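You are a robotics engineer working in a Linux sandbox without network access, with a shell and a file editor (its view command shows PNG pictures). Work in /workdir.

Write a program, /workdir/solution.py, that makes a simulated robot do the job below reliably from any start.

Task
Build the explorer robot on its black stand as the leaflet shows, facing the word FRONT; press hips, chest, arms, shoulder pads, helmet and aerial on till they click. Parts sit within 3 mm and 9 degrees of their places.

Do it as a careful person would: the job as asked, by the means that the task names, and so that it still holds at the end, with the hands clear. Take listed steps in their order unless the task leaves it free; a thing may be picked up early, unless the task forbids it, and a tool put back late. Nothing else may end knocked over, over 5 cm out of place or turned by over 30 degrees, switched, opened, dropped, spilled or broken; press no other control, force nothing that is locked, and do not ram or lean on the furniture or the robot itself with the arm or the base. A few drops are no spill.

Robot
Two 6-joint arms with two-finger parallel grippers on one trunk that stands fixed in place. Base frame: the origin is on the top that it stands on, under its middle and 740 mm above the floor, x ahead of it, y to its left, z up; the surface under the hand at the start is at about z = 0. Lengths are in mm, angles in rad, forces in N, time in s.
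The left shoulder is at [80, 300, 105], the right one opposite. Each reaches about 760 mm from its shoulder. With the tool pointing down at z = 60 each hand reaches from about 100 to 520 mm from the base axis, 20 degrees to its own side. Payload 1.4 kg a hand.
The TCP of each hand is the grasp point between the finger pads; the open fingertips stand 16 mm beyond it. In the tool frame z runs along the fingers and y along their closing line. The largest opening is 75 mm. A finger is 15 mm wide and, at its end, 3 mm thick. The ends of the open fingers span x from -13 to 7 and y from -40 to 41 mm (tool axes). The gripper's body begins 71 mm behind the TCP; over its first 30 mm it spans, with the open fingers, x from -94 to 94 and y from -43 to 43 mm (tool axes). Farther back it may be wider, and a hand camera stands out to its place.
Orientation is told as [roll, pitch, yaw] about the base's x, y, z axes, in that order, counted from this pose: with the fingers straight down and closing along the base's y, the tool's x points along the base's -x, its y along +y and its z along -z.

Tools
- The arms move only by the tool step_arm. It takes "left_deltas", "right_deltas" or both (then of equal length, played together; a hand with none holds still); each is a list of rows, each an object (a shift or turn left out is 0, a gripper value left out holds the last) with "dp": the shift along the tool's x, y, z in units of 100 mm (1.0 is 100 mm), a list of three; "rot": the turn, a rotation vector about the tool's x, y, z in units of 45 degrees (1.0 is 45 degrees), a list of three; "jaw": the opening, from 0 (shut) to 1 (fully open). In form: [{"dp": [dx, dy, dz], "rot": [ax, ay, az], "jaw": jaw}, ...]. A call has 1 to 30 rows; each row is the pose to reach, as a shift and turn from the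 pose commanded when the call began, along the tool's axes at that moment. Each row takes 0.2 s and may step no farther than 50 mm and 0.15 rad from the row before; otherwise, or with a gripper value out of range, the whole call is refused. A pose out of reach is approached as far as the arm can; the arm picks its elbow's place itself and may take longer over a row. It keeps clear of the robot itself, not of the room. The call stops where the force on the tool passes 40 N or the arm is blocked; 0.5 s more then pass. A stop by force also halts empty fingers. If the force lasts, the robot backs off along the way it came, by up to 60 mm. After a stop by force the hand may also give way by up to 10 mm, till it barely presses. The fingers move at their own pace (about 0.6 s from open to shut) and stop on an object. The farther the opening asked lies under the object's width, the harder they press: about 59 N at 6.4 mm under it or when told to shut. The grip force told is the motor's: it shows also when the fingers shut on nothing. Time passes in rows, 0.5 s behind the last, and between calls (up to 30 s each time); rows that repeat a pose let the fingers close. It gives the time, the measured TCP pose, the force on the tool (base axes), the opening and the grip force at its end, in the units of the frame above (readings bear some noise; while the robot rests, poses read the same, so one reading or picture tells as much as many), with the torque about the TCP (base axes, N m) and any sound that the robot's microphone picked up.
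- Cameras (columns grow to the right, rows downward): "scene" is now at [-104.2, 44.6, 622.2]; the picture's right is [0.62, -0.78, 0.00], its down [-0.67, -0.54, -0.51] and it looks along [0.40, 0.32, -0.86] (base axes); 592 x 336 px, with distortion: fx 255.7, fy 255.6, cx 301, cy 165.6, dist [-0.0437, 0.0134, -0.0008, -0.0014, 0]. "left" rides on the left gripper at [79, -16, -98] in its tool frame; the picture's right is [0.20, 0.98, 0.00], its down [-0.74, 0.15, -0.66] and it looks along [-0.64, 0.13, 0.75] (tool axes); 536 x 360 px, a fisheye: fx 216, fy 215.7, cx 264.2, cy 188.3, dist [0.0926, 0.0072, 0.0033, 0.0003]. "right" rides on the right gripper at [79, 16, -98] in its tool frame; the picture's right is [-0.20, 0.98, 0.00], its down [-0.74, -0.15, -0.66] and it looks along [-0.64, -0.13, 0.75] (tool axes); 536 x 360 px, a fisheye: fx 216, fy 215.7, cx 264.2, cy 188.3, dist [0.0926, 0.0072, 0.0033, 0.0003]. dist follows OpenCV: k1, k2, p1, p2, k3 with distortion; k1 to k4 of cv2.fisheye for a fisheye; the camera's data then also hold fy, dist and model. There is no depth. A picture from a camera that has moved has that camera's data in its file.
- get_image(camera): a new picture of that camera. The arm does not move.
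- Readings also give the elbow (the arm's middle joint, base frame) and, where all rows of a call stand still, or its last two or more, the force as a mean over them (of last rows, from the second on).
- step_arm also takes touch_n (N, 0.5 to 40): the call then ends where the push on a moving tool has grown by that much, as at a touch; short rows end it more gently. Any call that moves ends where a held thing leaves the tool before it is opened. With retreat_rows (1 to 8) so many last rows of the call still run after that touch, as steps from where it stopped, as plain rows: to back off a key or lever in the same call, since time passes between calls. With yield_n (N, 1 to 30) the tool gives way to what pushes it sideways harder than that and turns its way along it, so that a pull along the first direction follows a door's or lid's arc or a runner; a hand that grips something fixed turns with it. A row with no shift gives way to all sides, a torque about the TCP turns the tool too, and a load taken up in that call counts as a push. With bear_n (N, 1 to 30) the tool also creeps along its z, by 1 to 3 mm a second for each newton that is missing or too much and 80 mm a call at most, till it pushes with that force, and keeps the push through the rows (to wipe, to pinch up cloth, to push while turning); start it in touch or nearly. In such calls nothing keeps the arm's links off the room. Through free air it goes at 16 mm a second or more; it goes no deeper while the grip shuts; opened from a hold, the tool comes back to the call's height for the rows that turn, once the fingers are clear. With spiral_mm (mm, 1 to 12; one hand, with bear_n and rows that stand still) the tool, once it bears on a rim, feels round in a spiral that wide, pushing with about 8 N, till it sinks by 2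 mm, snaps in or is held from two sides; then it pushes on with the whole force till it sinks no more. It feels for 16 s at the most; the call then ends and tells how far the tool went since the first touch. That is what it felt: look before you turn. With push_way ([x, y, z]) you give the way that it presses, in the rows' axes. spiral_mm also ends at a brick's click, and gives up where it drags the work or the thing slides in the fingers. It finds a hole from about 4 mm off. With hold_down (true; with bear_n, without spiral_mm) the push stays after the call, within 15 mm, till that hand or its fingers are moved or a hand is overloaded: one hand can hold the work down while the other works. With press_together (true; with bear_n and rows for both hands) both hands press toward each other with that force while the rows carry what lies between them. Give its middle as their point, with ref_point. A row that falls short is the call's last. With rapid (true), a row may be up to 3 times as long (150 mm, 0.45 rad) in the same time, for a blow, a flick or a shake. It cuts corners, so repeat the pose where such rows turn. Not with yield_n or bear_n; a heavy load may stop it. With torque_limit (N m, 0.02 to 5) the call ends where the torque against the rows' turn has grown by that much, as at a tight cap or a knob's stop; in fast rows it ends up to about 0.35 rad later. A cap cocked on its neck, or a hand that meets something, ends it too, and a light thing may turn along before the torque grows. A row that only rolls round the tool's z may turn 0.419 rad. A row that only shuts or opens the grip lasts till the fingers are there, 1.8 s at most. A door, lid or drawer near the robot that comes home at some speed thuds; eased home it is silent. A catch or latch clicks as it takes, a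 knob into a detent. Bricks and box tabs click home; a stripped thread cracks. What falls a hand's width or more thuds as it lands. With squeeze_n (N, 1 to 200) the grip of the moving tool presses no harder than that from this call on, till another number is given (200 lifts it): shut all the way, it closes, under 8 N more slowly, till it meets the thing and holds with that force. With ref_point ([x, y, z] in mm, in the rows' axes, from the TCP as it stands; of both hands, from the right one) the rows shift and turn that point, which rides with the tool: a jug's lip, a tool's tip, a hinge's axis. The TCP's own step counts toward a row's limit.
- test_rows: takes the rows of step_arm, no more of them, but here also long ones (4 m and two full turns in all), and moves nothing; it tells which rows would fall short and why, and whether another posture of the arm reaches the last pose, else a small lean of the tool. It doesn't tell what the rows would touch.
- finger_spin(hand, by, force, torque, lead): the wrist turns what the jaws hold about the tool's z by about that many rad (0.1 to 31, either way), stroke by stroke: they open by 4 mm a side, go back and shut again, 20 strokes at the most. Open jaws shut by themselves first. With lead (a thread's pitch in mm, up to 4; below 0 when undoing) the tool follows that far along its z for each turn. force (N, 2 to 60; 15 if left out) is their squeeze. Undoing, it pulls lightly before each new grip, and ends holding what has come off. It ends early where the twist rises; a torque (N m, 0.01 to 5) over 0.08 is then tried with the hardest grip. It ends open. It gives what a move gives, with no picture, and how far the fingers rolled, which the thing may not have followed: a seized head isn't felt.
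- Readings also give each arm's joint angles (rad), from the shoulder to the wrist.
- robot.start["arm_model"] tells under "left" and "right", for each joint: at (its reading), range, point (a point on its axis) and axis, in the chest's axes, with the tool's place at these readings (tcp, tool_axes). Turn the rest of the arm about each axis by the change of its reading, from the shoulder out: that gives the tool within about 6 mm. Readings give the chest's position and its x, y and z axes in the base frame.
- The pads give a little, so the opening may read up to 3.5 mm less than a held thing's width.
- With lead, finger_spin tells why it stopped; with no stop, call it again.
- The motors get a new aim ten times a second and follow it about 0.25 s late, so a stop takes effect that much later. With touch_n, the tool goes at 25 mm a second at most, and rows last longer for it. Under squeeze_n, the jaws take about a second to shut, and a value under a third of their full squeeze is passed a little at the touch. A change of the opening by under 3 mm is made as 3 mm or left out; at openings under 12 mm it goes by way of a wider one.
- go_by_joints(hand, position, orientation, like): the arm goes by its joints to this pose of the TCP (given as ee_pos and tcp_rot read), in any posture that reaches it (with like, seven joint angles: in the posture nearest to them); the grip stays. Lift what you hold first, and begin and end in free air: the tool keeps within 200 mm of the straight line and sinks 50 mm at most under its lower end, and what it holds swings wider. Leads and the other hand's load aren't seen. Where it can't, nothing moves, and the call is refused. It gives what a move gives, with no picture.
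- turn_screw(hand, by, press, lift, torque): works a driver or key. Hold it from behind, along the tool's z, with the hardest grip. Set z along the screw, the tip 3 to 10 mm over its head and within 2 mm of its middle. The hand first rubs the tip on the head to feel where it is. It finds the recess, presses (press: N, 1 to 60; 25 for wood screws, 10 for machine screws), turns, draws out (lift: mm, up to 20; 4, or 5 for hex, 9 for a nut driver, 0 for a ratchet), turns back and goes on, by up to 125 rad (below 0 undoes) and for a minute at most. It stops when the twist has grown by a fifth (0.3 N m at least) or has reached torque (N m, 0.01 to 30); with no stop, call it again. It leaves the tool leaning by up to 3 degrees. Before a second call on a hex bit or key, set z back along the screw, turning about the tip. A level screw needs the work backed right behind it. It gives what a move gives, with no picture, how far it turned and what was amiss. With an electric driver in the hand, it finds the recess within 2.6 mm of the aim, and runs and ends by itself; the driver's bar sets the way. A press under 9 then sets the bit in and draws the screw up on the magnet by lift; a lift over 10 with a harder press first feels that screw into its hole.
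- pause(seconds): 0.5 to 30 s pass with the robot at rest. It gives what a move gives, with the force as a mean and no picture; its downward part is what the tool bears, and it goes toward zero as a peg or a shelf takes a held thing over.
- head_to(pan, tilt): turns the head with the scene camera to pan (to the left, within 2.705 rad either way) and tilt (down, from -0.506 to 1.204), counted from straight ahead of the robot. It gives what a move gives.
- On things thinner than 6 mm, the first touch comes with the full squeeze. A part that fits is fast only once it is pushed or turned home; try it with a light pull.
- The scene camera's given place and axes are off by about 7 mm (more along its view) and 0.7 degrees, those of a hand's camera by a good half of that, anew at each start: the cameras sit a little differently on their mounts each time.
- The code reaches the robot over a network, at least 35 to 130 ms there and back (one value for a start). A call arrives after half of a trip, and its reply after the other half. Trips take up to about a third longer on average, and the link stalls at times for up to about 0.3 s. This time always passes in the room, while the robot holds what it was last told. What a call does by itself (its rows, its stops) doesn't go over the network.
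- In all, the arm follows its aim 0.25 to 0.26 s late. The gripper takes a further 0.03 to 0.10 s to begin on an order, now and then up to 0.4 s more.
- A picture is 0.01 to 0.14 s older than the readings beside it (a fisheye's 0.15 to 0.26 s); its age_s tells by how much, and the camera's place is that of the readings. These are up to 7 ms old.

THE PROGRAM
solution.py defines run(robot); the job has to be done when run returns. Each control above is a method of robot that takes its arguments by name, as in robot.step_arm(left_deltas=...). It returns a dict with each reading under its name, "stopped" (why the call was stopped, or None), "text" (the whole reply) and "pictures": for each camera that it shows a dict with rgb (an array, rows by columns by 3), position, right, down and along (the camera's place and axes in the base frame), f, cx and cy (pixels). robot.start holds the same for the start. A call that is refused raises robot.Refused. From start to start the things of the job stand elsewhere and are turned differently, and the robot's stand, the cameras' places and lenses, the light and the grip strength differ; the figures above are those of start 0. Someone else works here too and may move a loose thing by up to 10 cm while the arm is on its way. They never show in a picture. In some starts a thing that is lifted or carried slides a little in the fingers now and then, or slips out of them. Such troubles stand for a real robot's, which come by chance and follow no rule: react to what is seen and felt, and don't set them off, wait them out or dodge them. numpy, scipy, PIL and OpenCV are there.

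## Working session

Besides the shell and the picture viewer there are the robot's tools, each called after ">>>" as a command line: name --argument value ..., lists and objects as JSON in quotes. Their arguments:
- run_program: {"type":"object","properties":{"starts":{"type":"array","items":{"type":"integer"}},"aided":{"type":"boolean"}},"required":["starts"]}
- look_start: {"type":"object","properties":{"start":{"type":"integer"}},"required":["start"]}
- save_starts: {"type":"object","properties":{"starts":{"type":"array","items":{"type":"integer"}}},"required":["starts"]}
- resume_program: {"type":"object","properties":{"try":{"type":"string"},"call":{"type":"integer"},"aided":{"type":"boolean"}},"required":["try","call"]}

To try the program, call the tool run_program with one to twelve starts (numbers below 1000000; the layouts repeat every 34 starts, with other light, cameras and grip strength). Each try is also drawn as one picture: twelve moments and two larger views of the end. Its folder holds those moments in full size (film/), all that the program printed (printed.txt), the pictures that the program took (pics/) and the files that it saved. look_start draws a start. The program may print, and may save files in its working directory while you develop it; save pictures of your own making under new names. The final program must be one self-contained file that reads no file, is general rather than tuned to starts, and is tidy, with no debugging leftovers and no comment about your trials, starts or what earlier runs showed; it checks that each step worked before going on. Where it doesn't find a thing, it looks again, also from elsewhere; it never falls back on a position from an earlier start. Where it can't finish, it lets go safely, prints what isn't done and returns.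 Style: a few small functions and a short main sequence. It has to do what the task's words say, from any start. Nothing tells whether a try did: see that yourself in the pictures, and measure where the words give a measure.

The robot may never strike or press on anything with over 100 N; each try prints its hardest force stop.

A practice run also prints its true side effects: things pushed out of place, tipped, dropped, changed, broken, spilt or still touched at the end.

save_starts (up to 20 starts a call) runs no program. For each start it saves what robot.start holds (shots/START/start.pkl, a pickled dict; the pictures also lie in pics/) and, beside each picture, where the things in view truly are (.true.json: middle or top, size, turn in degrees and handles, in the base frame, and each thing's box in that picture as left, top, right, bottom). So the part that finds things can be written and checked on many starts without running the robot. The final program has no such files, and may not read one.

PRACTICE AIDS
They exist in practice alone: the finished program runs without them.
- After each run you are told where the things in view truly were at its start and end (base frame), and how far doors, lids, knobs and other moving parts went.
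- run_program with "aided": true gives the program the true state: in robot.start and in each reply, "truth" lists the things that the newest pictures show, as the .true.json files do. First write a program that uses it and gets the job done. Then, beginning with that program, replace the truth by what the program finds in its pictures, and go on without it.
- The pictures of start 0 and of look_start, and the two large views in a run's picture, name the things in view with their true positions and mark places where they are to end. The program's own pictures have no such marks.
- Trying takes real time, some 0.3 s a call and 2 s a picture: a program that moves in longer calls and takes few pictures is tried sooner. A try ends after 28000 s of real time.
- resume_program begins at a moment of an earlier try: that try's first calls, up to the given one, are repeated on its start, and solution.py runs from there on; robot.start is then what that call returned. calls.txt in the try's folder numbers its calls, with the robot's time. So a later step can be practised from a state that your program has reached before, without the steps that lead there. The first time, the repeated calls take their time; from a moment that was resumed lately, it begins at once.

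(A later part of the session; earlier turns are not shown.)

```bash
cd /workdir && cat shapes.py fit.py parts.py
```

```text
from calib import *

# Each paint's tint on an upright face (log red/green, log blue/green, log brightness, all against the mat's colour)
# and how far hue and brightness stray from that.
TINTS = {"white": (0, -.03, .3, .07, .4), "grey": (-.04, -.02, -.15, .07, .35), "black": (-.03, .02, -.85, .08, .35),
         "purple": (.44, .7, -.2, .2, .6), "orange": (.52, -.58, -.25, .17, .6), "blue": (-.68, .19, -.3, .16, .6),
         "yellow": (.14, -.92, 0, .18, .6), "green": (-.27, -.56, -.25, .13, .6), "mat": (-.32, -.09, -.7, .07, .5),
         "wood": (.13, -.22, -.05, .055, .6), "visor": (-.5, .2, -.6, .3, .5), "hole": (0, 0, -1.3, .3, .6), "any": (0, 0, 0, 9, 9)}
PAINTS, PALETTE = list(TINTS), np.float32(list(TINTS.values()))
MAT, WOOD, HOLE, ANY = (PAINTS.index(name) for name in ("mat", "wood", "hole", "any"))

def likeness(tints, paint, rise=None):
    """From 0 to 1, how like a paint the tints are; rise is the upward part of the face's normal, if that is known."""
    p = PALETTE[paint]
    shade = tints[..., 2] - p[..., 2] - .55 * (.5 if rise is None else rise)
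    d = ((tints[..., 0] - p[..., 0]) ** 2 + (tints[..., 1] - p[..., 1]) ** 2) / p[..., 3] ** 2
    return (1 + (d + (shade / p[..., 4]) ** 2 * (.3 if rise is None else 1)) / 6) ** -2

def tint(pic, mat_colour):
    logs = np.log(cv2.GaussianBlur(pic.rgb, (0, 0), .7) / mat_colour * [.7, 1, .9] + .08)
    red, blue = logs[..., 0] - logs[..., 1], logs[..., 2] - logs[..., 1]
    red = np.where(pic.rgb[..., 0] > 245, np.maximum(red, np.minimum(-.6 * blue, .13)), red)
    pic.tints = np.dstack([red, blue, logs.mean(-1)]).astype(np.float32)

def ring(z, wx, wy, c=0.0, x=0.0, y=0.0):
    """Corners of a level rectangle, cut off by c."""
    a, b = wx / 2, wy / 2
    return [(x + i * u, y + j * v, z) for u, v in ([(a - c, b), (a, b - c)] if c else [(a, b)]) for i in (-1, 1) for j in (-1, 1)]

def disc(z, d, x=0.0, y=0.0):
    return [(x + d / 2 * np.cos(a), y + d / 2 * np.sin(a), z) for a in np.arange(16) * np.pi / 8]

def block(z0, z1, *size, **at):
    return ring(z0, *size, **at) + ring(z1, *size, **at)

def rod(z0, z1, d, **at):
    return disc(z0, d, **at) + disc(z1, d, **at)

def peg(z0, z1, w, tip, **at):
    return block(z0, z1 - tip, w, w, **at) + ring(z1, w - 2 * tip * .6, w - 2 * tip * .6, **at)

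class Shape:
    """A union of painted convex solids."""

    def __init__(self, *solids):
        self.solids = solids
        self.points = np.vstack([p for _, p in solids]).astype(float)
        planes, first, paint, edges, start = [], [], [], [], 0
        for name, points in solids:
            hull = ConvexHull(points)
            alike = (np.abs(hull.equations[:, None] - hull.equations) < [.02, .02, .02, .3]).all(-1)
            faces, face = np.unique(alike.argmax(1), return_inverse=True)
            for i, corners in enumerate(hull.simplices):
                for k, j in enumerate(hull.neighbors[i]):
                    if face[i] < face[j]:
                        edges.append([*np.delete(corners, k) + start, face[i] + len(planes), face[j] + len(planes)])
            first.append(len(planes)); planes += list(hull.equations[faces]); paint += [PAINTS.index(name)] * len(faces)
            start += len(points)
        self.planes, self.first, self.paint, self.edges = map(np.array, (planes, first, paint, edges))
        self.solid = np.searchsorted(self.first, np.arange(len(planes)), "right") - 1
        self.low, self.high = self.points.min(0), self.points.max(0)
        ends = self.points[self.edges[:, :2]]
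        dots = np.vstack([np.linspace(a, b, int(np.linalg.norm(b - a) / 7) + 2) for a, b in ends])
        self.dots = dots[np.unique(np.rint(dots / 3), axis=0, return_index=True)[1]]
        self.middle, self.radius = (self.low + self.high) / 2, np.linalg.norm(self.high - self.low) / 2

    def cast(self, T, origin, rays):
        """Distance along each ray to the shape standing at T (inf for a miss), and the face that it meets."""
        o, r = (origin - T[:3, 3]) @ T[:3, :3], rays @ T[:3, :3]
        reach, face = np.full(len(r), np.inf), np.zeros(len(r), int)
        v = self.middle - o
        near = np.nonzero(v @ v - np.maximum(r @ v, 0) ** 2 < self.radius ** 2)[0]
        if len(near):
            slope = (r[near] @ self.planes[:, :3].T).astype(np.float32) + np.float32(1e-9)
            t = -(self.planes[:, :3] @ o + self.planes[:, 3]).astype(np.float32) / slope
            enter = np.where(slope < 0, t, -np.inf)
            a = np.maximum.reduceat(enter, self.first, 1)
            a[(a > np.minimum.reduceat(np.where(slope > 0, t, np.inf), self.first, 1)) | (a < 0)] = np.inf
            reach[near] = a.min(1)
            face[near] = np.where(self.solid == a.argmin(1)[:, None], enter, -np.inf).argmax(1)
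        return reach, face

    def gap(self, T, points):
        """How far points lie outside the shape (at least); below zero inside."""
        local = (points - T[:3, 3]) @ T[:3, :3]
        return np.maximum.reduceat(local @ self.planes[:, :3].T + self.planes[:, 3], self.first, -1).min(-1)

FINGER = [(14.7, -3.8, 6.3, .1, 2.6), (8.7, -11, 6.1, .3, 3.8), (-6.3, -23.3, 6, .6, 5.9), (-23.3, -33.7, 8.6, .5, 9.1),
          (-46.3, -51, 9.4, 1.1, 17.4), (-63, -56, 11, 1, 24)]

FINGERTIP, CORNER = np.array([1, 0, 14.7]), np.array([6.3, 0, 14.7])

def finger_solids(width, count):
    cuts = [[[(x, s * (width / 2 + gap + t), z) for x in (a, b) for t in (0, thick)] for z, a, b, gap, thick in FINGER] for s in (-1, 1)]
    return [("any", c[k] + c[k + 1]) for c in cuts for k in range(count)]

@lru_cache(200)
def gripper(width, spare=0):
    """The fingers at an opening, and the body behind them with room to spare round it, in the tool frame."""
    return Shape(*finger_solids(width, 5), ("any", block(-100, spare - 63, 106 + 2 * spare, max(86, width + 50) + 2 * spare, x=-41)))

@lru_cache(2)
def wrist(spare):
    """The camera, its bracket and the hand's motor."""
    return Shape(("any", apply(LENS, np.array(block(-24 - spare, 3 + spare, 24 + 2 * spare, 24 + 2 * spare)))),
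                 ("any", block(-135 - spare, spare - 100, 76 + 2 * spare, 30 + 2 * spare, x=34, y=-16)), ("any", rod(-200, -100, 78 + 2 * spare, x=-44)))

LENS = pose(np.array([[.203, -.738, -.643], [.979, .153, .133], [0, -.657, .754]]), (79, -16, -98))
WRIST = wrist(0)
OTHER_HAND = Shape(*[(paint, np.array(points) * [1, -1, 1]) for paint, points in gripper(75).solids + WRIST.solids])
BODY = Shape(*[("any", solid) for solid in (
    rod(0, 60, 132, x=60, y=300), rod(60, 165, 148, x=60, y=300), block(0, 4, 76, 216, x=50, y=300),
    rod(0, 165, 180, x=60, y=-300), block(0, 4, 130, 260, x=50, y=-300), rod(0, 600, 120, x=-12, y=-8))])
from shapes import *

class Outline:
    """Points on the edges of a shape that a picture can show, each with the paints expected on its two sides."""

    def __init__(self, shape, T, pic, others=(), spacing=3.0):
        eye = pic.pose[:3, 3]; self.pic = pic; shape = pic.own or shape
        facing = shape.planes @ (inv(T) @ pic.pose[:, 3]) > 0
        a, b, f, g = shape.edges.T
        sharp = np.einsum("ij,ij->i", shape.planes[f, :3], shape.planes[g, :3]) < .9
        a, b, f, g = shape.edges[(facing[f] != facing[g]) | (facing[f] & sharp)].T
        corners = pic.project(apply(T, shape.points))
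        count = np.minimum(np.linalg.norm(corners[a] - corners[b], axis=1) / spacing + .65, 60).astype(int)
        part = (np.arange(count.sum()) - np.repeat(np.cumsum(count) - count, count) + .5) / np.repeat(count, count)
        a, b, f = (np.repeat(v, count) for v in (a, b, f))
        P = apply(T, shape.points[a] + (shape.points[b] - shape.points[a]) * part[:, None])
        along = unit(shape.points[b] - shape.points[a]) @ T[:3, :3].T
        ray, far = unit(P - eye), np.linalg.norm(P - eye, axis=1)
        side = unit(np.cross(ray, along) + 1e-9)
        rays = unit(np.vstack([ray - side * .002, ray + side * .002]))
        reach, face = shape.cast(T, eye, rays)
        paint, own = np.where(reach < np.inf, shape.paint[face], ANY), reach < np.inf
        for other, U in [*others, *pic.blockers]:
            d, k = other.cast(U, eye, rays)
            paint, own, reach = np.where(d < reach, other.paint[k], paint), own & (reach <= d), np.minimum(d, reach)
        reach, face, paint, own = (v.reshape(2, -1) for v in (reach, face, paint, own))
        mine = own & (shape.solid[face] == shape.solid[f])
        seen = mine.any(0) & (mine | (reach > far * .985)).all(0)
        flush = own.all(0) & (paint[0] == paint[1]) & ((shape.planes[face[0], :3] * shape.planes[face[1], :3]).sum(1) > .9)
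        uv = pic.project(P)
        keep = seen & ~flush & pic.shows(uv)
        self.points, self.uv, self.paint, self.source = P[keep], uv[keep], paint[:, keep], (a[keep], b[keep], part[keep])
        step = pic.project(P + along * .1)[keep] - self.uv
        across = pic.project(P + side * .1)[keep] - self.uv
        self.normal = unit(step[:, ::-1] * [1, -1] + 1e-12)
        gain = (across * self.normal).sum(1) * 10
        self.normal *= np.sign(gain)[:, None]
        self.slope = side[keep] * np.abs(gain)[:, None]
        self.weight = np.where(self.paint[0] == self.paint[1], .3, 1.0)

    def motion(self, pivot):
        """Pixels that each edge point moves across its edge for a shift, and a turn about pivot, of the shape."""
        return np.hstack([self.slope, np.cross(self.points - pivot, self.slope)])

    def profile(self, reach):
        """How well the picture shows each edge, and how steeply its colour changes, at half-pixel steps across it."""
        n = int(2 * reach); s = np.arange(-n - 5, n + 6) / 2
        uv = self.uv[:, None] + self.normal[:, None] * s[:, None]
        along = self.normal[:, None, ::-1] * [1, -1]
        c = sum(sample(self.pic.rgb, uv + k * along) for k in (-1, 0, 1)) / 3
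        cut = lambda v, k: v[:, 5 + k:v.shape[1] - 5 + k]
        level = np.sqrt(cut(c, 0).sum(-1) + 30) * .8
        fine, wide = (np.linalg.norm(cut(c, k) - cut(c, -k), axis=-1) / level for k in (2, 5))
        peak = cut(np.pad(fine, ((0, 0), (5, 5)), "edge"), -2) + cut(np.pad(fine, ((0, 0), (5, 5)), "edge"), 2)
        strong = np.minimum(fine, wide) * np.clip(2 * fine / (peak + 1e-3), 0, 1.5) ** 2
        score = strong / (strong + 1.5)
        if self.pic.tints is not None:
            tints = sample(self.pic.tints, uv)
            for k, way in ((0, -4), (1, 4)):
                mine, facing = self.paint[k, :, None], self.paint[1 - k, :, None]
                like = likeness(cut(tints, way), np.where(mine == ANY, facing, mine))
                score *= np.where(mine == ANY, 1 - .5 * like * (facing != ANY), np.minimum(.15 + 1.4 * like, 1))
        return score, fine * level

    def misses(self, reach):
        """Pixels from each edge point to the edge that the picture shows, and how far that can be trusted."""
        score, fine = self.profile(reach + .5)
        s = (np.arange(fine.shape[1]) - fine.shape[1] // 2) / 2
        l, m, r = fine[:, :-2], fine[:, 1:-1], fine[:, 2:]
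        value = score[:, 1:-1] * (m >= l) * (m > r)
        i, k = np.arange(len(m)), (value / (1 + (s[1:-1] / reach) ** 2)).argmax(1)
        l, m, r = l[i, k], m[i, k], r[i, k]
        return s[1:-1][k] + np.clip((r - l) / (2 * m - l - r + 1e-6), -1, 1) / 4, value[i, k] * self.weight

def search(shape, T, pics, axes, spans, others=(), pivot=None, steps=7):
    """The best pose on a lattice about T; axes are the six-vectors of shift and turn along which it spans."""
    pivot = apply(T, shape.middle) if pivot is None else pivot
    lattice = np.stack(np.meshgrid(*[np.linspace(-s, s, 2 * steps + 1) for s in spans]), -1).reshape(-1, len(spans)) @ axes
    total = np.zeros(len(lattice))
    for pic in pics:
        line = Outline(shape, T, pic, others, 4.0)
        if len(line.uv):
            offset = np.rint(2 * line.motion(pivot) @ lattice.T).astype(int)
            n = min(np.abs(offset).max() + 1, 120)
            score = line.profile(n / 2)[0]
            width = int(n / steps / 2) * 2 + 1
            score = cv2.blur(cv2.dilate(score, np.ones((1, width), np.uint8)), (width, 1))
            total += line.weight @ np.take_along_axis(score, np.clip(offset, -n, n) + n, 1)
    return moved(T, lattice[total.argmax()], pivot)

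def refine(shape, T, pics, info, others=(), about=np.zeros(3), reaches=(3, 2, 1.5, 1.5)):
    """Fits the edges; info (6 by 6) ties the shape's point about, and its axes, to where they are.

    Gives the pose, the share of edges found and their number."""
    anchor = T @ pose(p=about)
    for reach in reaches:
        pivot = apply(T, about); J, e, w, full = [np.zeros((0, 6))], [[]], [[]], [[]]
        for pic in pics:
            line = Outline(shape, T, pic, others)
            if len(line.uv):
                miss, trust = line.misses(reach)
                J.append(line.motion(pivot)); e.append(miss); w.append(trust); full.append(line.weight)
        J, e, w, full = (np.concatenate(v) for v in (J, e, w, full))
        d, off = np.zeros(6), difference(anchor, T @ pose(p=about))
        for scale in (reach / 2, reach / 3, reach / 3):
            W = w / (1 + ((e - J @ d) / scale) ** 2) ** 2
            d = np.linalg.solve(J.T * W @ J + info, J.T * W @ e + info @ off)
        T = moved(T, d, pivot)
    return T, float(W.sum() / (full.sum() + 3)), float(full.sum())

def locate(shape, T, pic, point, others=()):
    """Like refine, for an upright shape that may seem some millimetres off across the line of sight to a point."""
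    ray, tie = unit(point - pic.pose[:3, 3]), np.diag([10, 10, 30, 1e7, 1e7, 1e3])
    side = unit(np.cross(ray, Z))
    far = search(shape, T, [pic], np.pad([side, np.cross(side, ray)], ((0, 0), (0, 3))), (4, 4), others)
    near, far = (refine(shape, U, [pic], tie, others) for U in (T, far))
    return far if far[1] > 1.25 * near[1] else near

LEVEL = np.eye(6)[[0, 1, 5]]
STANDING = np.diag([1e-2, 1e-2, 1e4, 1e7, 1e7, 3.0])
LEANING = np.diag([1e-2, 1e-2, 3, 300, 300, 3.0])
from fit import *

RACK_HOLES = np.array([(0, -32, 4), (0, 32, 4)])
SLANT = [unit(X + Y), unit(X - Y)]

class Kind:
    """A sort of part: its shape, and where it can be gripped as (point, closing axis, width, drawback)."""

    def __init__(self, name, solids, grips=(), turns=1, mouth=0, lean=0):
        self.name, self.shape, self.grips, self.turns = name, Shape(*solids), grips, turns
        self.mouth, self.round = np.array([0, 0, mouth]), turns > 4
        self.lean = moved(np.eye(4), np.r_[0, 0, 0, 0, lean, 0], self.mouth)
        self.spins = [pose(rz(2 * np.pi * k / turns)) for k in range(turns)]
        self.paints = np.setdiff1d(self.shape.paint, [HOLE])

    @cached_property
    def inside(self):
        """Points that fill the part."""
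        points = np.random.default_rng(0).uniform(self.shape.low, self.shape.high, (20000, 3))
        return points[self.shape.gap(np.eye(4), points) < 0]

    @cached_property
    def skin(self):
        """Points just under its surface."""
        points = np.random.default_rng(0).uniform(self.shape.low, self.shape.high, (40000, 3))
        return points[np.abs(self.shape.gap(np.eye(4), points) + .5) < .5][:900]

    @cached_property
    def centre(self):
        return self.inside.mean(0) * ([0, 0, 1] if self.round else 1)

    def tilted(self, T, axis):
        """The part, resting at T, tilted about an axis by most of what would tip it over."""
        poses = [moved(T, np.r_[0 * Z, axis * a], apply(T, self.centre)) for a in np.radians(range(0, 72, 3))]
        rises = [-apply(U, self.shape.points)[:, 2].min() for U in poses]
        k = int(.75 * np.argmax(np.diff(rises, append=-9) < 0))
        return lifted(poses[k], rises[k])

    @cached_property
    def rests(self):
        """The poses in which it can lie on the table, each with how far it may tip from there."""
        shape, centre, found = self.shape, self.centre, []
        for normal in ConvexHull(shape.points).equations[:, :3]:
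            R = Rot.align_vectors([-Z], [normal])[0].as_matrix()
            points = (shape.points - centre) @ R.T
            height = -points[:, 2].min()
            foot = ConvexHull(points[points[:, 2] < .4 - height, :2], qhull_options="QJ")
            lean = -foot.equations[:, 2].max() / height
            if lean > .02:
                found.append((-lean, len(found), pose(R, (0, 0, height) - R @ centre * Z)))
        rests = []
        for lean, _, T in sorted(found):
            if all(T[2, :3] @ S[:3, :3] @ U[2, :3] < .965 for U, _ in rests for S in self.spins):
                rests.append((T, -lean))
        return rests

class Thing:
    def __init__(self, kind, T):
        self.kind, self.shape, self.pose = kind, kind.shape, T

    @property
    def middle(self):
        return apply(self.pose, self.shape.middle)

    @property
    def upright(self):
        return self.pose[2, 2] > .97

    @property
    def freedom(self):
        """How firmly a fit is held to the thing's pose: one that lies, or stands in a hole, may lean."""
        return STANDING if self.upright and self.pose[2, 3] < 2 else LEANING

def socket(z, width):
    return "hole", block(z, z + .05, width, width)

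def bore(z, width, **at):
    return "hole", rod(z, z + .05, width, **at)

def arm_kind(name, s):
    x = s * 18.2
    return Kind(name, [("white", block(63, 75, 17, 16.6, x=s * .5)), ("white", block(18, 75, 18, 18, 1.4, x=x)),
                       ("white", block(0, 18, 20, 45, 3.3, x=x, y=-11.5)), ("grey", block(0, 22, 20, 20, 2.6, x=x, y=-44)),
                       socket(75, 7.9), bore(22, 8.6, x=x, y=-44)],
                [((s * 6, 0, 68), Y, 18, 0), ((x, 0, 62), Y, 18, 1), ((s * 9.6, 0, 69), X, 35, 1), ((x, 0, 40), Y, 18, 4)], mouth=63, lean=-s * .06)

BOOT = Kind("boot", [("purple", block(0, 8.8, 28, 44, 3, y=-4) + ring(16, 24, 26, 2.5, y=1)),
                     ("grey", block(0, 4.8, 22, 9.3, 2, y=-29.4) + ring(8.8, 22, 3.2, 1.5, y=-27.8)), socket(16, 10.3)],
            [((0, 0, 7), X, 28, 0), ((0, -8, 6), Y, 52, 8)])
KNEE = [(s * w / 2, y, z) for z, w, out in ((24, 9, -15), (33, 17.5, -20.6), (43.6, 12.4, -15.7)) for y in (out, -11.5) for s in (-1, 1)]
SHIN = Kind("shin", [("white", ring(0, 28, 29, 4) + ring(15.5, 28, 31, 4, y=1) + ring(44, 22.3, 23.4, 3.2)), ("purple", KNEE), socket(44, 10.3)],
            [((0, 0, 14), X, 28, 0), ((0, 1, 12), Y, 31, 6)])
THIGH = Kind("thigh", [("grey", ring(0, 22, 22, 4) + ring(18, 26, 26, 4) + ring(36, 22, 22, 4)), socket(36, 10.3)],
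             [((0, 0, 18), X, 26, 0), ((0, 0, 18), Y, 26, 0)], 4)
HIPS = Kind("hips", [("white", block(0, 12, 68, 28, 4) + ring(20, 58.5, 26.4, 4)), ("white", peg(20, 50, 11.6, 2.5)),
                     ("orange", block(2, 16.5, 15.6, 6, y=-14.6))],
            [((0, -1.8, 10), Y, 31.6, 0), ((0, 0, 33), X, 11.6, 1), ((0, 0, 33), Y, 11.6, 1)])
WAIST = Kind("waist", [("black", ring(0, 30, 22, 4) + ring(8, 34, 26, 4) + ring(16, 30, 22, 4)), socket(16, 12.3)],
             [((0, 0, 8), X, 34, 0), ((0, 0, 8), Y, 26, 0)], 2)
CHEST = Kind("chest", [("purple", ring(0, 45.5, 30, 4) + ring(26, 60, 36, 5, y=-1) + ring(46, 56, 30, 5)), ("grey", peg(46, 58, 9.6, 2.4)),
                       ("white", block(20, 35.5, 23.5, 6, y=-18.1)), ("grey", block(6, 12, 24, 28, y=30)), ("grey", peg(12, 24.5, 7.2, 2.5, y=32.3))]
             + [("grey", solid) for s in (-1, 1) for solid in (block(14, 30, 19, 20, x=s * 36.8), peg(30, 53.7, 7.1, 2.4, x=s * 39))],
             [((0, -2, 30), Y, 38, 0), ((0, 0, 55), X, 9.6, 3), ((0, 0, 55), Y, 9.6, 3), ((38, 0, 24), Y, 20, 6), ((-38, 0, 24), Y, 20, 6),
              ((0, 34, 9), X, 24, 6), ((0, 0, 5), X, 51, 8)])
RIGHT_ARM, LEFT_ARM = arm_kind("right arm", -1), arm_kind("left arm", 1)
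PAD = Kind("shoulder pad", [("orange", block(0, 10, 20, 28, 3) + ring(16, 14.3, 18.5, 3))],
           [((0, 0, 7), X, 20, 0), ((0, 0, 7), Y, 28, 0), ((0, 0, 10.5), X, 20, 8), ((0, 0, 12), X, 20, 12)], 2)
BACKPACK = Kind("backpack", [("grey", block(0, 22, 59, 24, 4)), bore(22, 16.8, x=18), bore(22, 16.8, x=-18)],
                [((0, 0, 14), X, 59, 0), ((0, 0, 14), Y, 24, 0), ((0, 6, 16), X, 59, 1), ((0, 9, 18), X, 59, 4)], 2)
TANK = Kind("tank", [("blue", disc(0, 13.5) + rod(1.3, 36.2, 16) + disc(42.2, 9.2)), ("grey", rod(42.2, 46, 5))], [((0, 0, 32), X, 16, 0), ((0, 0, 23), Z, 46, 6)], 24)
HELMET = Kind("helmet", [("white", ring(0, 24.3, 24.3, 4.3) + block(8, 23, 32, 30, 4.7) + ring(30, 22.4, 22.4, 4.4)), ("white", peg(30, 38.4, 6.1, 2)),
                         ("visor", block(11.2, 20, 22, 5, y=-14.6))],
              [((0, 0, 15), X, 32, 0), ((0, -1, 15), Y, 32, 0)] + [((0, 0, 15), axis, 37.2, 4) for axis in SLANT])
RODS = [[(s * x, y, z) for x, z in ((8.2, 7.6), (5.6, 10), (23.9, 24.8), (21.3, 27.4)) for y in (-2.1, 2.1)] for s in (-1, 1)]
AERIAL = Kind("aerial", [("orange", block(0, 13.6, 16, 16, 2))] + [("orange", solid) for solid in RODS],
              [((0, 0, 8), Y, 16, 0), ((0, 0, 14.5), Y, 16, 1), ((0, 0, 24.8), X, 47.8, 12)], 2)
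CLOTH = Shape(("green", [(x, y, z) for y in (-.5, .5) for x, z in ((4, 63), (4, 86), (32, 74.5))]))
FLAG = Kind("flag", [("grey", rod(0, 88, 8)), *CLOTH.solids],
            [((0, 0, 76), rz(a) @ Y, 8, 6 * abs(a)) for a in np.radians(range(-30, 31, 10))]
            + [((0, 0, 30), rz(a) @ Y, 8, 2) for a in np.radians(range(0, 180, 30))]
            + [((0, y, z), X, 8, 3) for y in (-2, 2) for z in (32, 44)])
LANTERN = Kind("lantern", [("black", rod(0, 26.7, 7.8)), ("yellow", rod(26.7, 44, 14)), ("yellow", disc(44, 14) + rod(52.4, 57, 22))],
               [((0, 0, 36), X, 14, 1), ((0, 0, 55), X, 22, 0)], 24)
STAND = Kind("stand", [("black", ring(0, 132, 96, 17, y=-4) + ring(16, 124.4, 88.4, 15, y=-4))] + [("grey", peg(16, 124.2, 9.5, 3, x=x)) for x in (-21, 21)])
LEAFLET = Kind("leaflet", [("white", [(x, y, z) for x in (-210, 210) for y, z in ((-96, 0), (96, 0), (50, 265), (45, 265))])])
RACK = Kind("rack", [("black", block(0, 20, 28, 96, 3)), bore(20, 9.4, y=32), bore(20, 9.4, y=-32)], turns=2)

# The leaflet's steps: the part's kind, the step that carries it (None: the stand), its seat on that,
# how far above the seat it begins to engage, and whether it clicks.
STEPS = [(BOOT, None, (-21, 0, 16), 108, False), (BOOT, None, (21, 0, 16), 108, False),
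         (SHIN, None, (-21, 0, 32), 92, False), (SHIN, None, (21, 0, 32), 92, False),
         (THIGH, None, (-21, 0, 76), 48, False), (THIGH, None, (21, 0, 76), 48, False),
         (HIPS, None, (0, 0, 112.5), 11.7, True), (WAIST, 6, (0, 0, 19.6), 30.4, False), (CHEST, 6, (0, 0, 36), 14, True),
         (RIGHT_ARM, 8, (-39, 0, -32), 22.7, True), (LEFT_ARM, 8, (39, 0, -32), 22.7, True),
         (PAD, 8, (-39, 0, 43), 10.7, True), (PAD, 8, (39, 0, 43), 10.7, True),
         (BACKPACK, 8, (0, 32.3, 12), 12.5, False), (TANK, 13, (-18, 0, 6), 16, False), (TANK, 13, (18, 0, 6), 16, False),
         (HELMET, 8, (0, 0, 46), 12, True), (AERIAL, 16, (0, 0, 30), 8.4, True),
         (LANTERN, 10, (18.2, -44, 4), 18, False), (FLAG, 9, (-18.2, -44, 4), 18, False)]
```

```bash
cd /workdir && cat scene.py arm.py
```

```text
from parts import *


def pixels_over(pic, shape, T, most=np.inf):
    """The pixels (about most of them at the most) that a shape covers: place, distance, face, and the area that each stands for."""
    corners = pic.project(apply(T, shape.dots))
    low, high = np.maximum(corners.min(0), 0), np.minimum(corners.max(0), np.array(pic.rgb.shape[1::-1]) - 1)
    step = max(1, np.sqrt(np.maximum(high - low, 0).prod() / most))
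    uv = np.stack(np.meshgrid(*[np.arange(np.ceil(a), b, step) for a, b in zip(low, high)]), -1).reshape(-1, 2)
    reach, face = shape.cast(T, pic.pose[:3, 3], pic.rays(uv) @ pic.pose[:3, :3].T)
    hit = reach < np.inf
    return uv[hit], reach[hit], face[hit], step ** 2

class View:
    """A picture with what is known in it: for each pixel how far off the known thing is, and how well it or the table explains the tint."""

    def __init__(self, pic, known):
        self.pic = pic
        self.explained = np.maximum(likeness(pic.tints, MAT, 1), likeness(pic.tints, WOOD, 1))
        y, x = np.indices(self.explained.shape)
        self.depth = np.where(np.hypot(x - pic.centre[0], y - pic.centre[1]) > 1.2 * pic.focal[0], 0, 1e4).astype(np.float32)
        self.depth[[0, -1]] = self.depth[:, [0, -1]] = 0
        for shape, T in [*pic.blockers, *known]:
            self.cover(shape, T)

    def cover(self, shape, T):
        uv, reach, face, _ = pixels_over(self.pic, shape, T)
        x, y = uv.astype(int).T
        front = reach < self.depth[y, x]
        x, y, face = x[front], y[front], face[front]
        self.explained[y, x] = likeness(self.pic.tints[y, x], shape.paint[face], shape.planes[face, :3] @ T[2, :3])
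        depth = np.full_like(self.depth, 1e4)
        depth[y, x] = reach[front]
        self.depth = np.minimum(self.depth, cv2.erode(depth, np.ones((5, 5), np.uint8)))

    def index(self, uv):
        return tuple(np.clip(np.rint(uv[..., k]).astype(int), 0, self.depth.shape[1 - k] - 1) for k in (1, 0))

    def sees(self, points):
        """Whether nothing known hides the points, and their pixels."""
        at = self.index(self.pic.project(points))
        return self.depth[at] > np.linalg.norm(points - self.pic.pose[:3, 3], axis=-1), at

    def gain(self, shape, T, shifts=np.zeros((1, 3)), most=300):
        """For each shift of a shape: how many pixels' worth it explains that nothing else does, and how many of its pixels show."""
        uv, reach, face, area = pixels_over(self.pic, shape, T, most)
        middle = apply(T, shape.middle)
        at = self.index(uv + (self.pic.project(middle + shifts) - self.pic.project(middle))[:, None])
        shown = (self.depth[at] > reach) * area
        like = likeness(self.pic.tints[at], shape.paint[face], shape.planes[face, :3] @ T[2, :3])
        return np.array([(shown * (like - self.explained[at])).sum(1), shown.sum(1)])

def slid(shape, T, views, span, steps=6, most=300):
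    """The level shift of T, within span, that explains the views best: gain and pose."""
    shifts = np.array([(x, y, 0) for x in range(-steps, steps + 1) for y in range(-steps, steps + 1)]) * span / steps
    gain = sum(view.gain(shape, T, shifts, most)[0] for view in views)
    return gain.max(), pose(p=shifts[gain.argmax()]) @ T

def spun(T, angle, pivot):
    return moved(T, np.r_[0, 0, 0, 0, 0, angle], pivot)

def match(kinds, place, views, known, span, fallen):
    """The thing of one of these kinds that best explains the views about a place, and how well its pixels and edges agree."""
    rough = []
    for kind in kinds:
        for rest, _ in kind.rests if fallen else [(np.eye(4), 1)]:
            foot = apply(rest, kind.shape.dots)
            foot = foot[foot[:, 2] < 10].mean(0) * [1, 1, 0]
            tries = [slid(kind.shape, pose(rz(yaw), place * [1, 1, 0]) @ pose(p=-foot) @ rest, views[:4], span, 5, 200)
                     for yaw in np.radians(np.arange(0, 360 / (kind.turns if rest[2, 2] > .99 else 1), 18))]
            rough += [(gain, T, kind) for k, (gain, T) in enumerate(tries) if gain >= max(tries[k - 1][0], tries[k + 1 - len(tries)][0])]
    rough.sort(key=lambda option: -option[0])
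    likely = [Thing(kind, T) for gain, T, kind in rough if gain > .7 * rough[0][0] > 0]
    likely = [t for t in likely if t.upright][:3 if fallen else 5] + [t for t in likely if not t.upright][:5]
    if not likely:
        return None, 0
    thing = max(likely, key=lambda t: settle(t, views, known, span / 4)[0] * (1.15 if t.upright else 1))
    return thing, settle_any_way(thing, views, known, 3)

def settle_any_way(thing, views, known, span):
    """Like settle, but also tries the quarter turns that would make the thing look different. Gives how well the best agrees."""
    count = 4 // min(thing.kind.turns, 4) if thing.upright else 1
    twins = [Thing(thing.kind, thing.pose @ pose(rz(k * np.pi / 2))) for k in range(count)]
    fits = np.array([settle(twin, views, known, span) for twin in twins])
    best = (fits[:, 0] * np.r_[1.02, np.ones(count - 1)]).argmax()
    thing.pose = twins[best].pose
    return fits[best, 1]

def settle(thing, views, known, span):
    """Fits a thing that stands about where it is thought to. Gives its gain, and how well its pixels and edges agree."""
    shape, pics = thing.shape, [view.pic for view in views]
    T = max([slid(shape, spun(thing.pose, a, thing.middle), views, span, 4) for a in (-.14, 0, .14)], key=lambda r: r[0])[1]
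    others = in_the_way(known, shape, T, pics)
    thing.pose, share, _ = refine(shape, search(shape, T, pics, LEVEL, (4, 4, .2), others, steps=4), pics, thing.freedom, others)
    gain, area = sum(view.gain(shape, thing.pose, most=1500)[:, 0] for view in views)
    return gain * (share + .3), gain / (area + 1) * share

def face(flag, views, span):
    """Turns a flag about its rod, by up to span degrees, to where the views show its cloth."""
    turned = lambda angle: flag.pose @ pose(rz(np.radians(angle)))
    flag.pose = turned(max(range(-span, span + 1, 4), key=lambda a: sum(view.gain(CLOTH, turned(a))[0, 0] for view in views) - abs(a) / 6))

def in_the_way(known, shape, T, pics):
    """Those of the known shapes that may hide this one in the pictures."""
    way = np.vstack([np.linspace(pic.pose[:3, 3], apply(T, shape.middle), 20) for pic in pics])
    return [(other, U) for other, U in known if other is not BODY and other.gap(U, way).min() < shape.radius]

class Scene:
    """Finds things in a set of posed pictures, one after the other, at the spots where no picture shows the table."""
    CELL = 3.0

    def __init__(self, pics, known):
        self.known = list(known)
        self.views = [View(pic, known) for pic in pics]
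        x, y = np.meshgrid(np.arange(0, 860, self.CELL), np.arange(-210, 960, self.CELL))
        self.cells = np.dstack([x, y, np.full_like(x, 6)])

    def add(self, thing):
        self.known.append((thing.shape, thing.pose))
        for view in self.views:
            view.cover(thing.shape, thing.pose)
        return thing

    def unexplained(self):
        """For each cell, how sure the pictures are that something unknown stands there."""
        sights = [(view, *view.sees(self.cells)) for view in self.views]
        filled = np.min([np.where(shown, 1 - view.explained[at], 1) for view, shown, at in sights], 0)
        return filled * (sum(shown for _, shown, _ in sights) > (len(sights) > 3))

    def off_table(self):
        """The cells in and near the wide unexplained patches that run out of the map."""
        wide = cv2.morphologyEx(np.uint8(self.unexplained() > .55), cv2.MORPH_OPEN, np.ones((7, 7), np.uint8))
        patch = cv2.connectedComponents(wide)[1]
        outer = np.setdiff1d(np.r_[patch[0], patch[-1], patch[:, -1]], [0])
        return cv2.dilate(np.uint8(np.isin(patch, outer)), np.ones((9, 9), np.uint8)) > 0

    def spots(self, size, count):
        """The middles of unexplained patches of about this size, the clearest first."""
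        known, untried = None, (np.linalg.norm(self.cells[..., :2] - BASE[:2], axis=-1) < 790) & ~self.off_table()
        for _ in range(count):
            if known != len(self.known):
                known, filled = len(self.known), self.unexplained()
                clear = cv2.GaussianBlur(filled, (0, 0), size / 5 / self.CELL) - 1.5 * cv2.GaussianBlur(filled, (0, 0), (size + 25) / self.CELL)
            if (clear * untried).max() < .15:
                return
            place = self.cells.reshape(-1, 3)[(clear * untried).argmax()]
            yield place
            if known == len(self.known):
                untried &= np.linalg.norm(self.cells - place, axis=-1) > 25

    def views_of(self, place):
        around = place + np.array([[0, 0, 0], [12, 0, 10], [-12, 0, 10], [0, 12, 10], [0, -12, 10]])
        worth = [view.sees(around)[0].mean() ** 2 / np.linalg.norm(view.pic.pose[:3, 3] - place) for view in self.views]
        return [self.views[k] for k in np.argsort(worth)[:-7:-1] if worth[k] > 0]

    def confirms(self, thing, things):
        """Whether the thing still stands about where it did; its pose is measured anew."""
        twin, views = Thing(thing.kind, thing.pose), self.views_of(thing.middle)
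        others = [(t.shape, t.pose) for t in things if t is not thing]
        quality = settle(twin, views, others, 5)[1] if views else 1
        if DEBUG: print('    confirm', thing.kind.name, round(quality, 3))
        if quality > .07:
            thing.pose = twin.pose
        return quality > .07

    def find(self, kinds, size=22, tries=60, fallen=False):
        """Looks for one thing for each kind in the list; gives those that it finds. A poor match counts only for want of a better."""
        missing, found, doubtful = list(kinds), [], []
        for place in self.spots(size, tries if kinds else 0):
            views = self.views_of(place)
            tints = np.vstack([view.pic.tints[view.sees(place + [[0, 0, 0], [0, 0, 8]])[1]] for view in views])[:, None]
            likely = [kind for kind in dict.fromkeys(missing) if likeness(tints, kind.paints).max(1).mean() > .2]
            thing, quality = match(likely, place, views, self.known, size, fallen)
            if DEBUG: print('   ', place[:2], len(views), len(likely), thing and thing.kind.name, round(quality, 3))
            if quality > (.17 if fallen else .09):
                missing.remove(thing.kind)
                found.append(self.add(thing))
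            elif quality > .05:
                doubtful.append((quality * min(len(views), 4), thing, views))
            if not missing:
                return found
        for _, thing, views in sorted(doubtful, key=lambda option: -option[0]):
            if thing.kind in missing and len(views) > min(2, len(self.views) - 1) and settle(thing, views, self.known, 4)[1] > .065:
                missing.remove(thing.kind)
                found.append(self.add(thing))
        return found

    def find_among(self, kind, poses):
        """Looks for a thing that can only have about one of these poses; a flag may face any way."""
        poses = [T @ pose(rz(yaw)) for T in poses for yaw in np.radians(range(0, 360, 15) if kind is FLAG else [0])]
        views = self.views_of(np.mean([apply(T, kind.shape.middle) for T in poses], 0))
        thing = Thing(kind, max(poses, key=lambda T: slid(kind.shape, T, views, 2, 1, 600)[0]) if views else None)
        quality = settle(thing, views, self.known, 1)[1] if views else 0
        if DEBUG: print('   ', kind.name, round(quality, 3))
        return [self.add(thing)] if quality > .06 else []

    def find_leaflet(self, stand):
        """The leaflet stands behind the stand: its foot is the straight edge of a wide unexplained patch."""
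        filled = self.unexplained().astype(np.float32)
        inside = [(x, -84, 0) for x in range(-200, 201, 20)]
        outside = [(x, -108, 0) for x in range(-220, 221, 20)] + [(x, y, 0) for x in (-228, 228) for y in (-92, -86)] * 2
        shifts = np.array([(x, y, 0) for x in range(-200, 201, 6) for y in range(140, 380, 5)])
        best = []
        for turn_by in np.radians(range(-24, 25, 2)):
            at = lambda points: apply(stand.pose, shifts[:, None] + np.array(points) @ rz(turn_by).T)[..., :2]
            level = lambda points: sample(filled, (at(points) - self.cells[0, 0, :2]) / self.CELL).mean(1)
            score = level(inside) - level(outside)
            best.append((score.max(), turn_by, tuple(shifts[score.argmax()])))
        score, turn_by, shift = max(best)
        pics, T = [view.pic for view in self.views], stand.pose @ pose(rz(turn_by), shift)
        for span in (24, 8):
            T = search(LEAFLET.shape, T, pics, LEVEL @ np.kron(np.eye(2), T[:3, :3].T), (span, span / 2, span / 600), [(stand.shape, stand.pose)])
        T, share, _ = refine(LEAFLET.shape, T, pics, STANDING, [(stand.shape, stand.pose)])
        if DEBUG: print('leaflet', score, share)
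        return [self.add(Thing(LEAFLET, T))] if score > .5 else []
DEBUG = False
from scene import *

STIFFNESS = np.array([90, 90, 90, 10, 10, 10]) * 1e3
OPEN = 75.0
CRAMPED = 150  # nearer than this to its base, the arm may refuse to rise straight

class Trouble(Exception):
    """A step went wrong in a way that calls for a fresh look."""

def friction(q):
    """How far each joint trails its command; it grows with the weight that the joint bears."""
    return np.array([.0035, .001, .002, .009, .009, .01]) + np.abs(weight_lever(q)) * [0, 4.6e-5, 4.4e-5, 7e-5, 7e-5, 0]

def between(A, B, step=8.0):
    """Poses on the straight way from A (left out) to B."""
    d = difference(B, A)
    n = int(max(np.linalg.norm(d[:3]) / step, np.linalg.norm(d[3:]) * 150 / step)) + 1
    return [shifted(A, d * k / n) for k in range(1, n + 1)]

def raised(q, height):
    """Joint angles with the tool brought up to a height, leaning as it must; near the arm's base it also moves outward."""
    out, gain = (fk(q)[:3, 3] - BASE) * [1, 1, 0], height - fk(q)[2, 3]
    goal = fk(q)[:3, 3] + gain * Z + unit(out) * np.clip(CRAMPED - np.linalg.norm(out), 0, gain)
    for _ in range(12 if gain > 0 else 0):
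        J, e = jac(q), goal - fk(q)[:3, 3]
        free = np.diag(np.clip(np.minimum(q - LIMITS[:, 0], LIMITS[:, 1] - q) * 4 - .3, .01, 1))
        A = np.vstack([J[:3], J[3:] * 40]) @ free
        d = free @ np.linalg.solve(A.T @ A + 300 * np.eye(6), A.T @ np.r_[e * 40 / max(40, np.linalg.norm(e)), 0, 0, 0])
        q = np.clip(q + d, LIMITS[:, 0] + .05, LIMITS[:, 1] - .05)
    return q

class Arm:
    """The left arm: moves in joint space with its friction allowed for, and knows from the mat where it truly is."""

    def __init__(self, robot):
        self.robot, self.mat, self.fix = robot, None, np.eye(4)
        self.snaps, self.pops, self.shunned, self.balked = 0, 0, [], False
        self.read(robot.start)
        self.cal = Calibration(inv(read_pose(robot.start)) @ Picture(robot.start["pictures"]["left"]).told)
        self.opening, self.side, self.sag = OPEN, np.zeros(6), np.array([0, 0, .005, -.002, 0, 0])
        self.take_over()

    def listen(self, reply):
        """Counts the clicks of joints that go home, and the pops of those that come apart."""
        heard = reply.get("heard") or ""
        self.snaps, self.pops = self.snaps + heard.count("snap"), self.pops + heard.count("pop")
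        return reply

    def read(self, reply):
        self.reply, self.q, self.width = self.listen(reply), ik(read_pose(reply)), reply["left_width"]
        if np.isnan(self.q).any():
            self.q = np.delete(reply["left_joint angles"], 2)

    def take_over(self):
        """Makes the present pose the commanded one, so that later rows count from a known pose."""
        self.aim = self.q.copy()
        T = fk(self.aim)
        with suppress(self.robot.Refused):
            self.read(self.robot.go_by_joints(hand="left", position=T[:3, 3].tolist(),
                                              orientation=Rot.from_matrix(T[:3, :3] @ DOWN).as_euler("xyz").tolist()))

    def send(self, aims, opening=None, **how):
        """Commands joint angles, one row each."""
        rows = [self.aim]
        for aim in aims:
            aim, last = np.clip(aim, LIMITS[:, 0] + .003, LIMITS[:, 1] - .003), rows[-1]
            for n in range(1, 99):
                poses = [fk(last + (aim - last) * k / n) for k in range(n + 1)]
                steps = np.array([difference(a, b) for a, b in zip(poses, poses[1:])])
                gentle = min(aim[2], last[2]) > .65 or abs(aim[2] - last[2]) < .035 * n
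                if gentle and np.linalg.norm(steps[:, :3], axis=1).max() < 48 and np.linalg.norm(steps[:, 3:], axis=1).max() < .145:
                    break
            rows += [last + (aim - last) * k / n for k in range(1, n + 1)]
        self.opening = self.opening if opening is None else float(np.clip(opening, 0, OPEN))
        for first in range(1, len(rows), 30):
            part = rows[first:first + 30]
            deltas = [inv(fk(self.aim)) @ fk(q) for q in part]
            self.read(self.robot.step_arm(left_deltas=[
                {"dp": (D[:3, 3] / 100).tolist(), "rot": (rotvec(D) * 4 / np.pi).tolist(), "jaw": self.opening / OPEN} for D in deltas], **how))
            self.aim = part[-1]
            self.balked = "would meet" in self.reply["text"]
            why = self.reply["stopped"] or ("reach" in self.reply["text"] and "a pose was out of reach")
            if why:
                self.take_over()
                raise Trouble(why)

    def follow(self, path, opening=None, rest=2, driven=1):
        """Runs through joint angles, the command of each driven joint ahead of it by the friction."""
        aims, last = [], self.q
        for q in path:
            self.side = np.clip(self.side + (q - last) / .002, -1, 1)
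            aims.append(q + self.side * friction(q) * driven - self.sag); last = q
        self.send(aims + aims[-1:] * rest, opening)

    def tool(self, q=None):
        return self.fix @ self.cal.tool(self.q if q is None else q, self.side * .01)

    def joints(self, T):
        return self.cal.joints(inv(self.fix) @ T, self.side * .01)

    def slide(self, T, step=8.0, **how):
        """Moves the tool straight to T."""
        path = [self.joints(U) for U in between(self.tool(), T, step)]
        if min(margin(q) for q in path) <= 0:
            raise Trouble("a straight move is out of reach")
        self.follow(path, **how)

    def reach(self, T):
        """Moves the tool straight to T, and makes up for what the fingertips are then off."""
        self.slide(T)
        for _ in range(2):
            short = apply(T, FINGERTIP) - apply(self.tool(), FINGERTIP)
            note("   short", short)
            if not 2 < np.linalg.norm(short * [1, 1, 1.5]) < 10:
                break
            self.steer(FINGERTIP, [short / 2, short])

    def creep(self, T):
        """Moves the tool straight to T; then the base and the shoulder make up for what the fingertips are off."""
        self.slide(lifted(T, 4), 6)
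        J = self.cal.trunk()[:3, :3] @ jac(self.q, FINGERTIP)[:3] * [1, 1, 0, 0, 0, 0]
        self.inch(lambda: np.linalg.pinv(J) @ (apply(T, FINGERTIP) - apply(self.tool(), FINGERTIP)))

    def inch(self, lacking):
        """Works the joints through their friction, little by little, till they have turned by what lacking() tells."""
        for _ in range(7):
            short = lacking()
            way = np.sign(short) * (np.abs(short) > .003)
            if not way.any():
                return
            slip = np.clip(.6 * friction(self.q) - way * (self.aim - self.slack()), 0, .008)
            self.send([self.aim + way * (np.minimum(np.abs(short), .012) + slip)] * 3)

    def strays(self):
        """Whether the arm, in free air, stands farther from its command than friction explains."""
        return self.q[2] > .55 and (np.abs(self.slack() - self.aim) - friction(self.q)).max() > .03

    def rise(self, height, step=8.0):
        """Lifts the tool straight up; where the arm cannot do so, it leans as it must."""
        T = lifted(self.tool(), height)
        if margin(self.joints(T)) > .02 and np.hypot(*(fk(self.q)[:3, 3] - BASE)[:2]) > CRAMPED:
            return self.slide(T, step)
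        self.follow([raised(self.q, fk(self.q)[2, 3] + height * k / 4) for k in range(1, 5)])

    def slack(self):
        """The command under which every joint stays where it is, in the middle of its friction."""
        return self.q - self.sag

    def steer(self, point, shifts):
        """Carries a point of the tool through small shifts, by the shoulder and two wrist joints alone."""
        driven = np.array([0, 1, 0, 1, 1, 0])
        J = self.cal.trunk()[:3, :3] @ jac(self.q, point)[:3] * driven
        self.follow(self.q + np.array(shifts) @ np.linalg.pinv(J).T, driven=driven)

    def outward(self):
        """The level direction from the arm's base to its hand."""
        return unit((self.tool()[:3, 3] - apply(self.cal.trunk(), BASE)) * [1, 1, 0])

    def push(self, base, point, force):
        """Commands the arm beyond base by as much as it takes to bear on a point with this force."""
        self.send([base + jac(self.q, point)[:3].T @ (force @ self.cal.trunk()[:3, :3]) / STIFFNESS] * 2)

    def jaw(self, opening, squeeze=200):
        """Moves the fingers with the joints slack; a stretched arm keeps its command, as a new one would move it."""
        self.send([self.slack() if self.q[2] > 1 else self.aim] * (2 if squeeze > 50 else 10), opening, squeeze_n=squeeze)

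    def dislike(self, poses):
        """A cost for tool poses like those that have just gone wrong."""
        return sum((4 * np.exp(-(((poses - T) * [6, 6, 6, .03]) ** 2).sum((1, 2)) / 4) for T in self.shunned), np.zeros(len(poses)))

    def holds(self):
        return self.reply["left_gripper_force"] > 15 and self.width > self.opening + 1.5

    def snap(self):
        """A picture with the arm's state."""
        pic = Picture(self.listen(self.robot.get_image(camera="left"))["pictures"]["left"])
        pic.q, pic.push, pic.width, pic.grid = self.q, self.side * .01, self.width, None
        return pic

    def expect(self, pic):
        return self.cal.camera(pic.q, self.cal.terms(pic.q, pic.push))[0]

    def set_pose(self, pic, C):
        pic.pose, pic.tool = C, C @ inv(self.cal.mount())
        pic.blockers = [(gripper(round(pic.width) + 1), pic.tool)]
        tint(pic, self.mat_colour)

    def calibrate(self, pics):
        """Learns the arm's errors from a round of pictures, the surest first. Gives those whose pose the grid told."""
        seed = max(pics, key=lambda pic: len(ridges(pic)[0]))
        self.mat = find_mat(seed, self.expect(seed))
        self.mat_colour = np.median(np.vstack([pic.rgb[matmask(pic) > 0] for pic in pics]), 0)
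        left, done = list(pics), []
        while left:
            for pic in left:
                pic.grid = pic.grid or grid_pose(pic, self.expect(pic), self.mat)
            options = [(unwrap(self.cal, pic, self.mat), pic) for pic in left if pic.grid and (done or pic is seed)]
            options = [(lead, C, pic) for (C, misfit, lead), pic in options if misfit < 100]
            if not options:
                break
            _, C, pic = max(options, key=lambda o: o[0])
            pic.pose = C
            self.cal.learn(pic.q, pic.push, C, pic.grid[1])
            left.remove(pic); done.append(pic)
        self.fit_fingers(pics)
        for pic in done:
            self.set_pose(pic, pic.pose)
        return done

    def look(self):
        """A picture whose pose is taken from the mat's grid where that shows, which also improves the calibration."""
        pic = self.snap()
        C = self.expect(pic)
        pic.grid = grid_pose(pic, C, self.mat)
        if pic.grid:
            U, misfit, lead = unwrap(self.cal, pic, self.mat)
            pic.info = misfit, lead
            if misfit < 150 and lead > 15:
                cov = pic.grid[1]
                C = shifted(U, cov @ np.linalg.solve(cov + 4 * NOISE, difference(C, U)))
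                self.cal.learn(pic.q, pic.push, U, cov)
        self.set_pose(pic, C)
        self.fix = pic.tool @ inv(self.cal.tool(pic.q, pic.push))
        return pic

    def fit_fingers(self, pics):
        """Finds where the camera truly sits on the hand from the fingers in its pictures."""
        views = []
        for pic in pics:
            view = copy.copy(pic); view.pose, view.blockers, view.tints = self.cal.mount0, (), None
            view.own = Shape(*finger_solids(max(pic.width, .1), 4)); views.append(view)
        T = np.eye(4)
        for span in (12, 4):
            T = search(views[0].own, T, views, np.eye(6)[:3], [span] * 3)
        T, share, _ = refine(views[0].own, T, views, np.diag([.01] * 3 + [3e5] * 3))
        self.cal.pin_mount(inv(T) @ self.cal.mount0)
        return share
```

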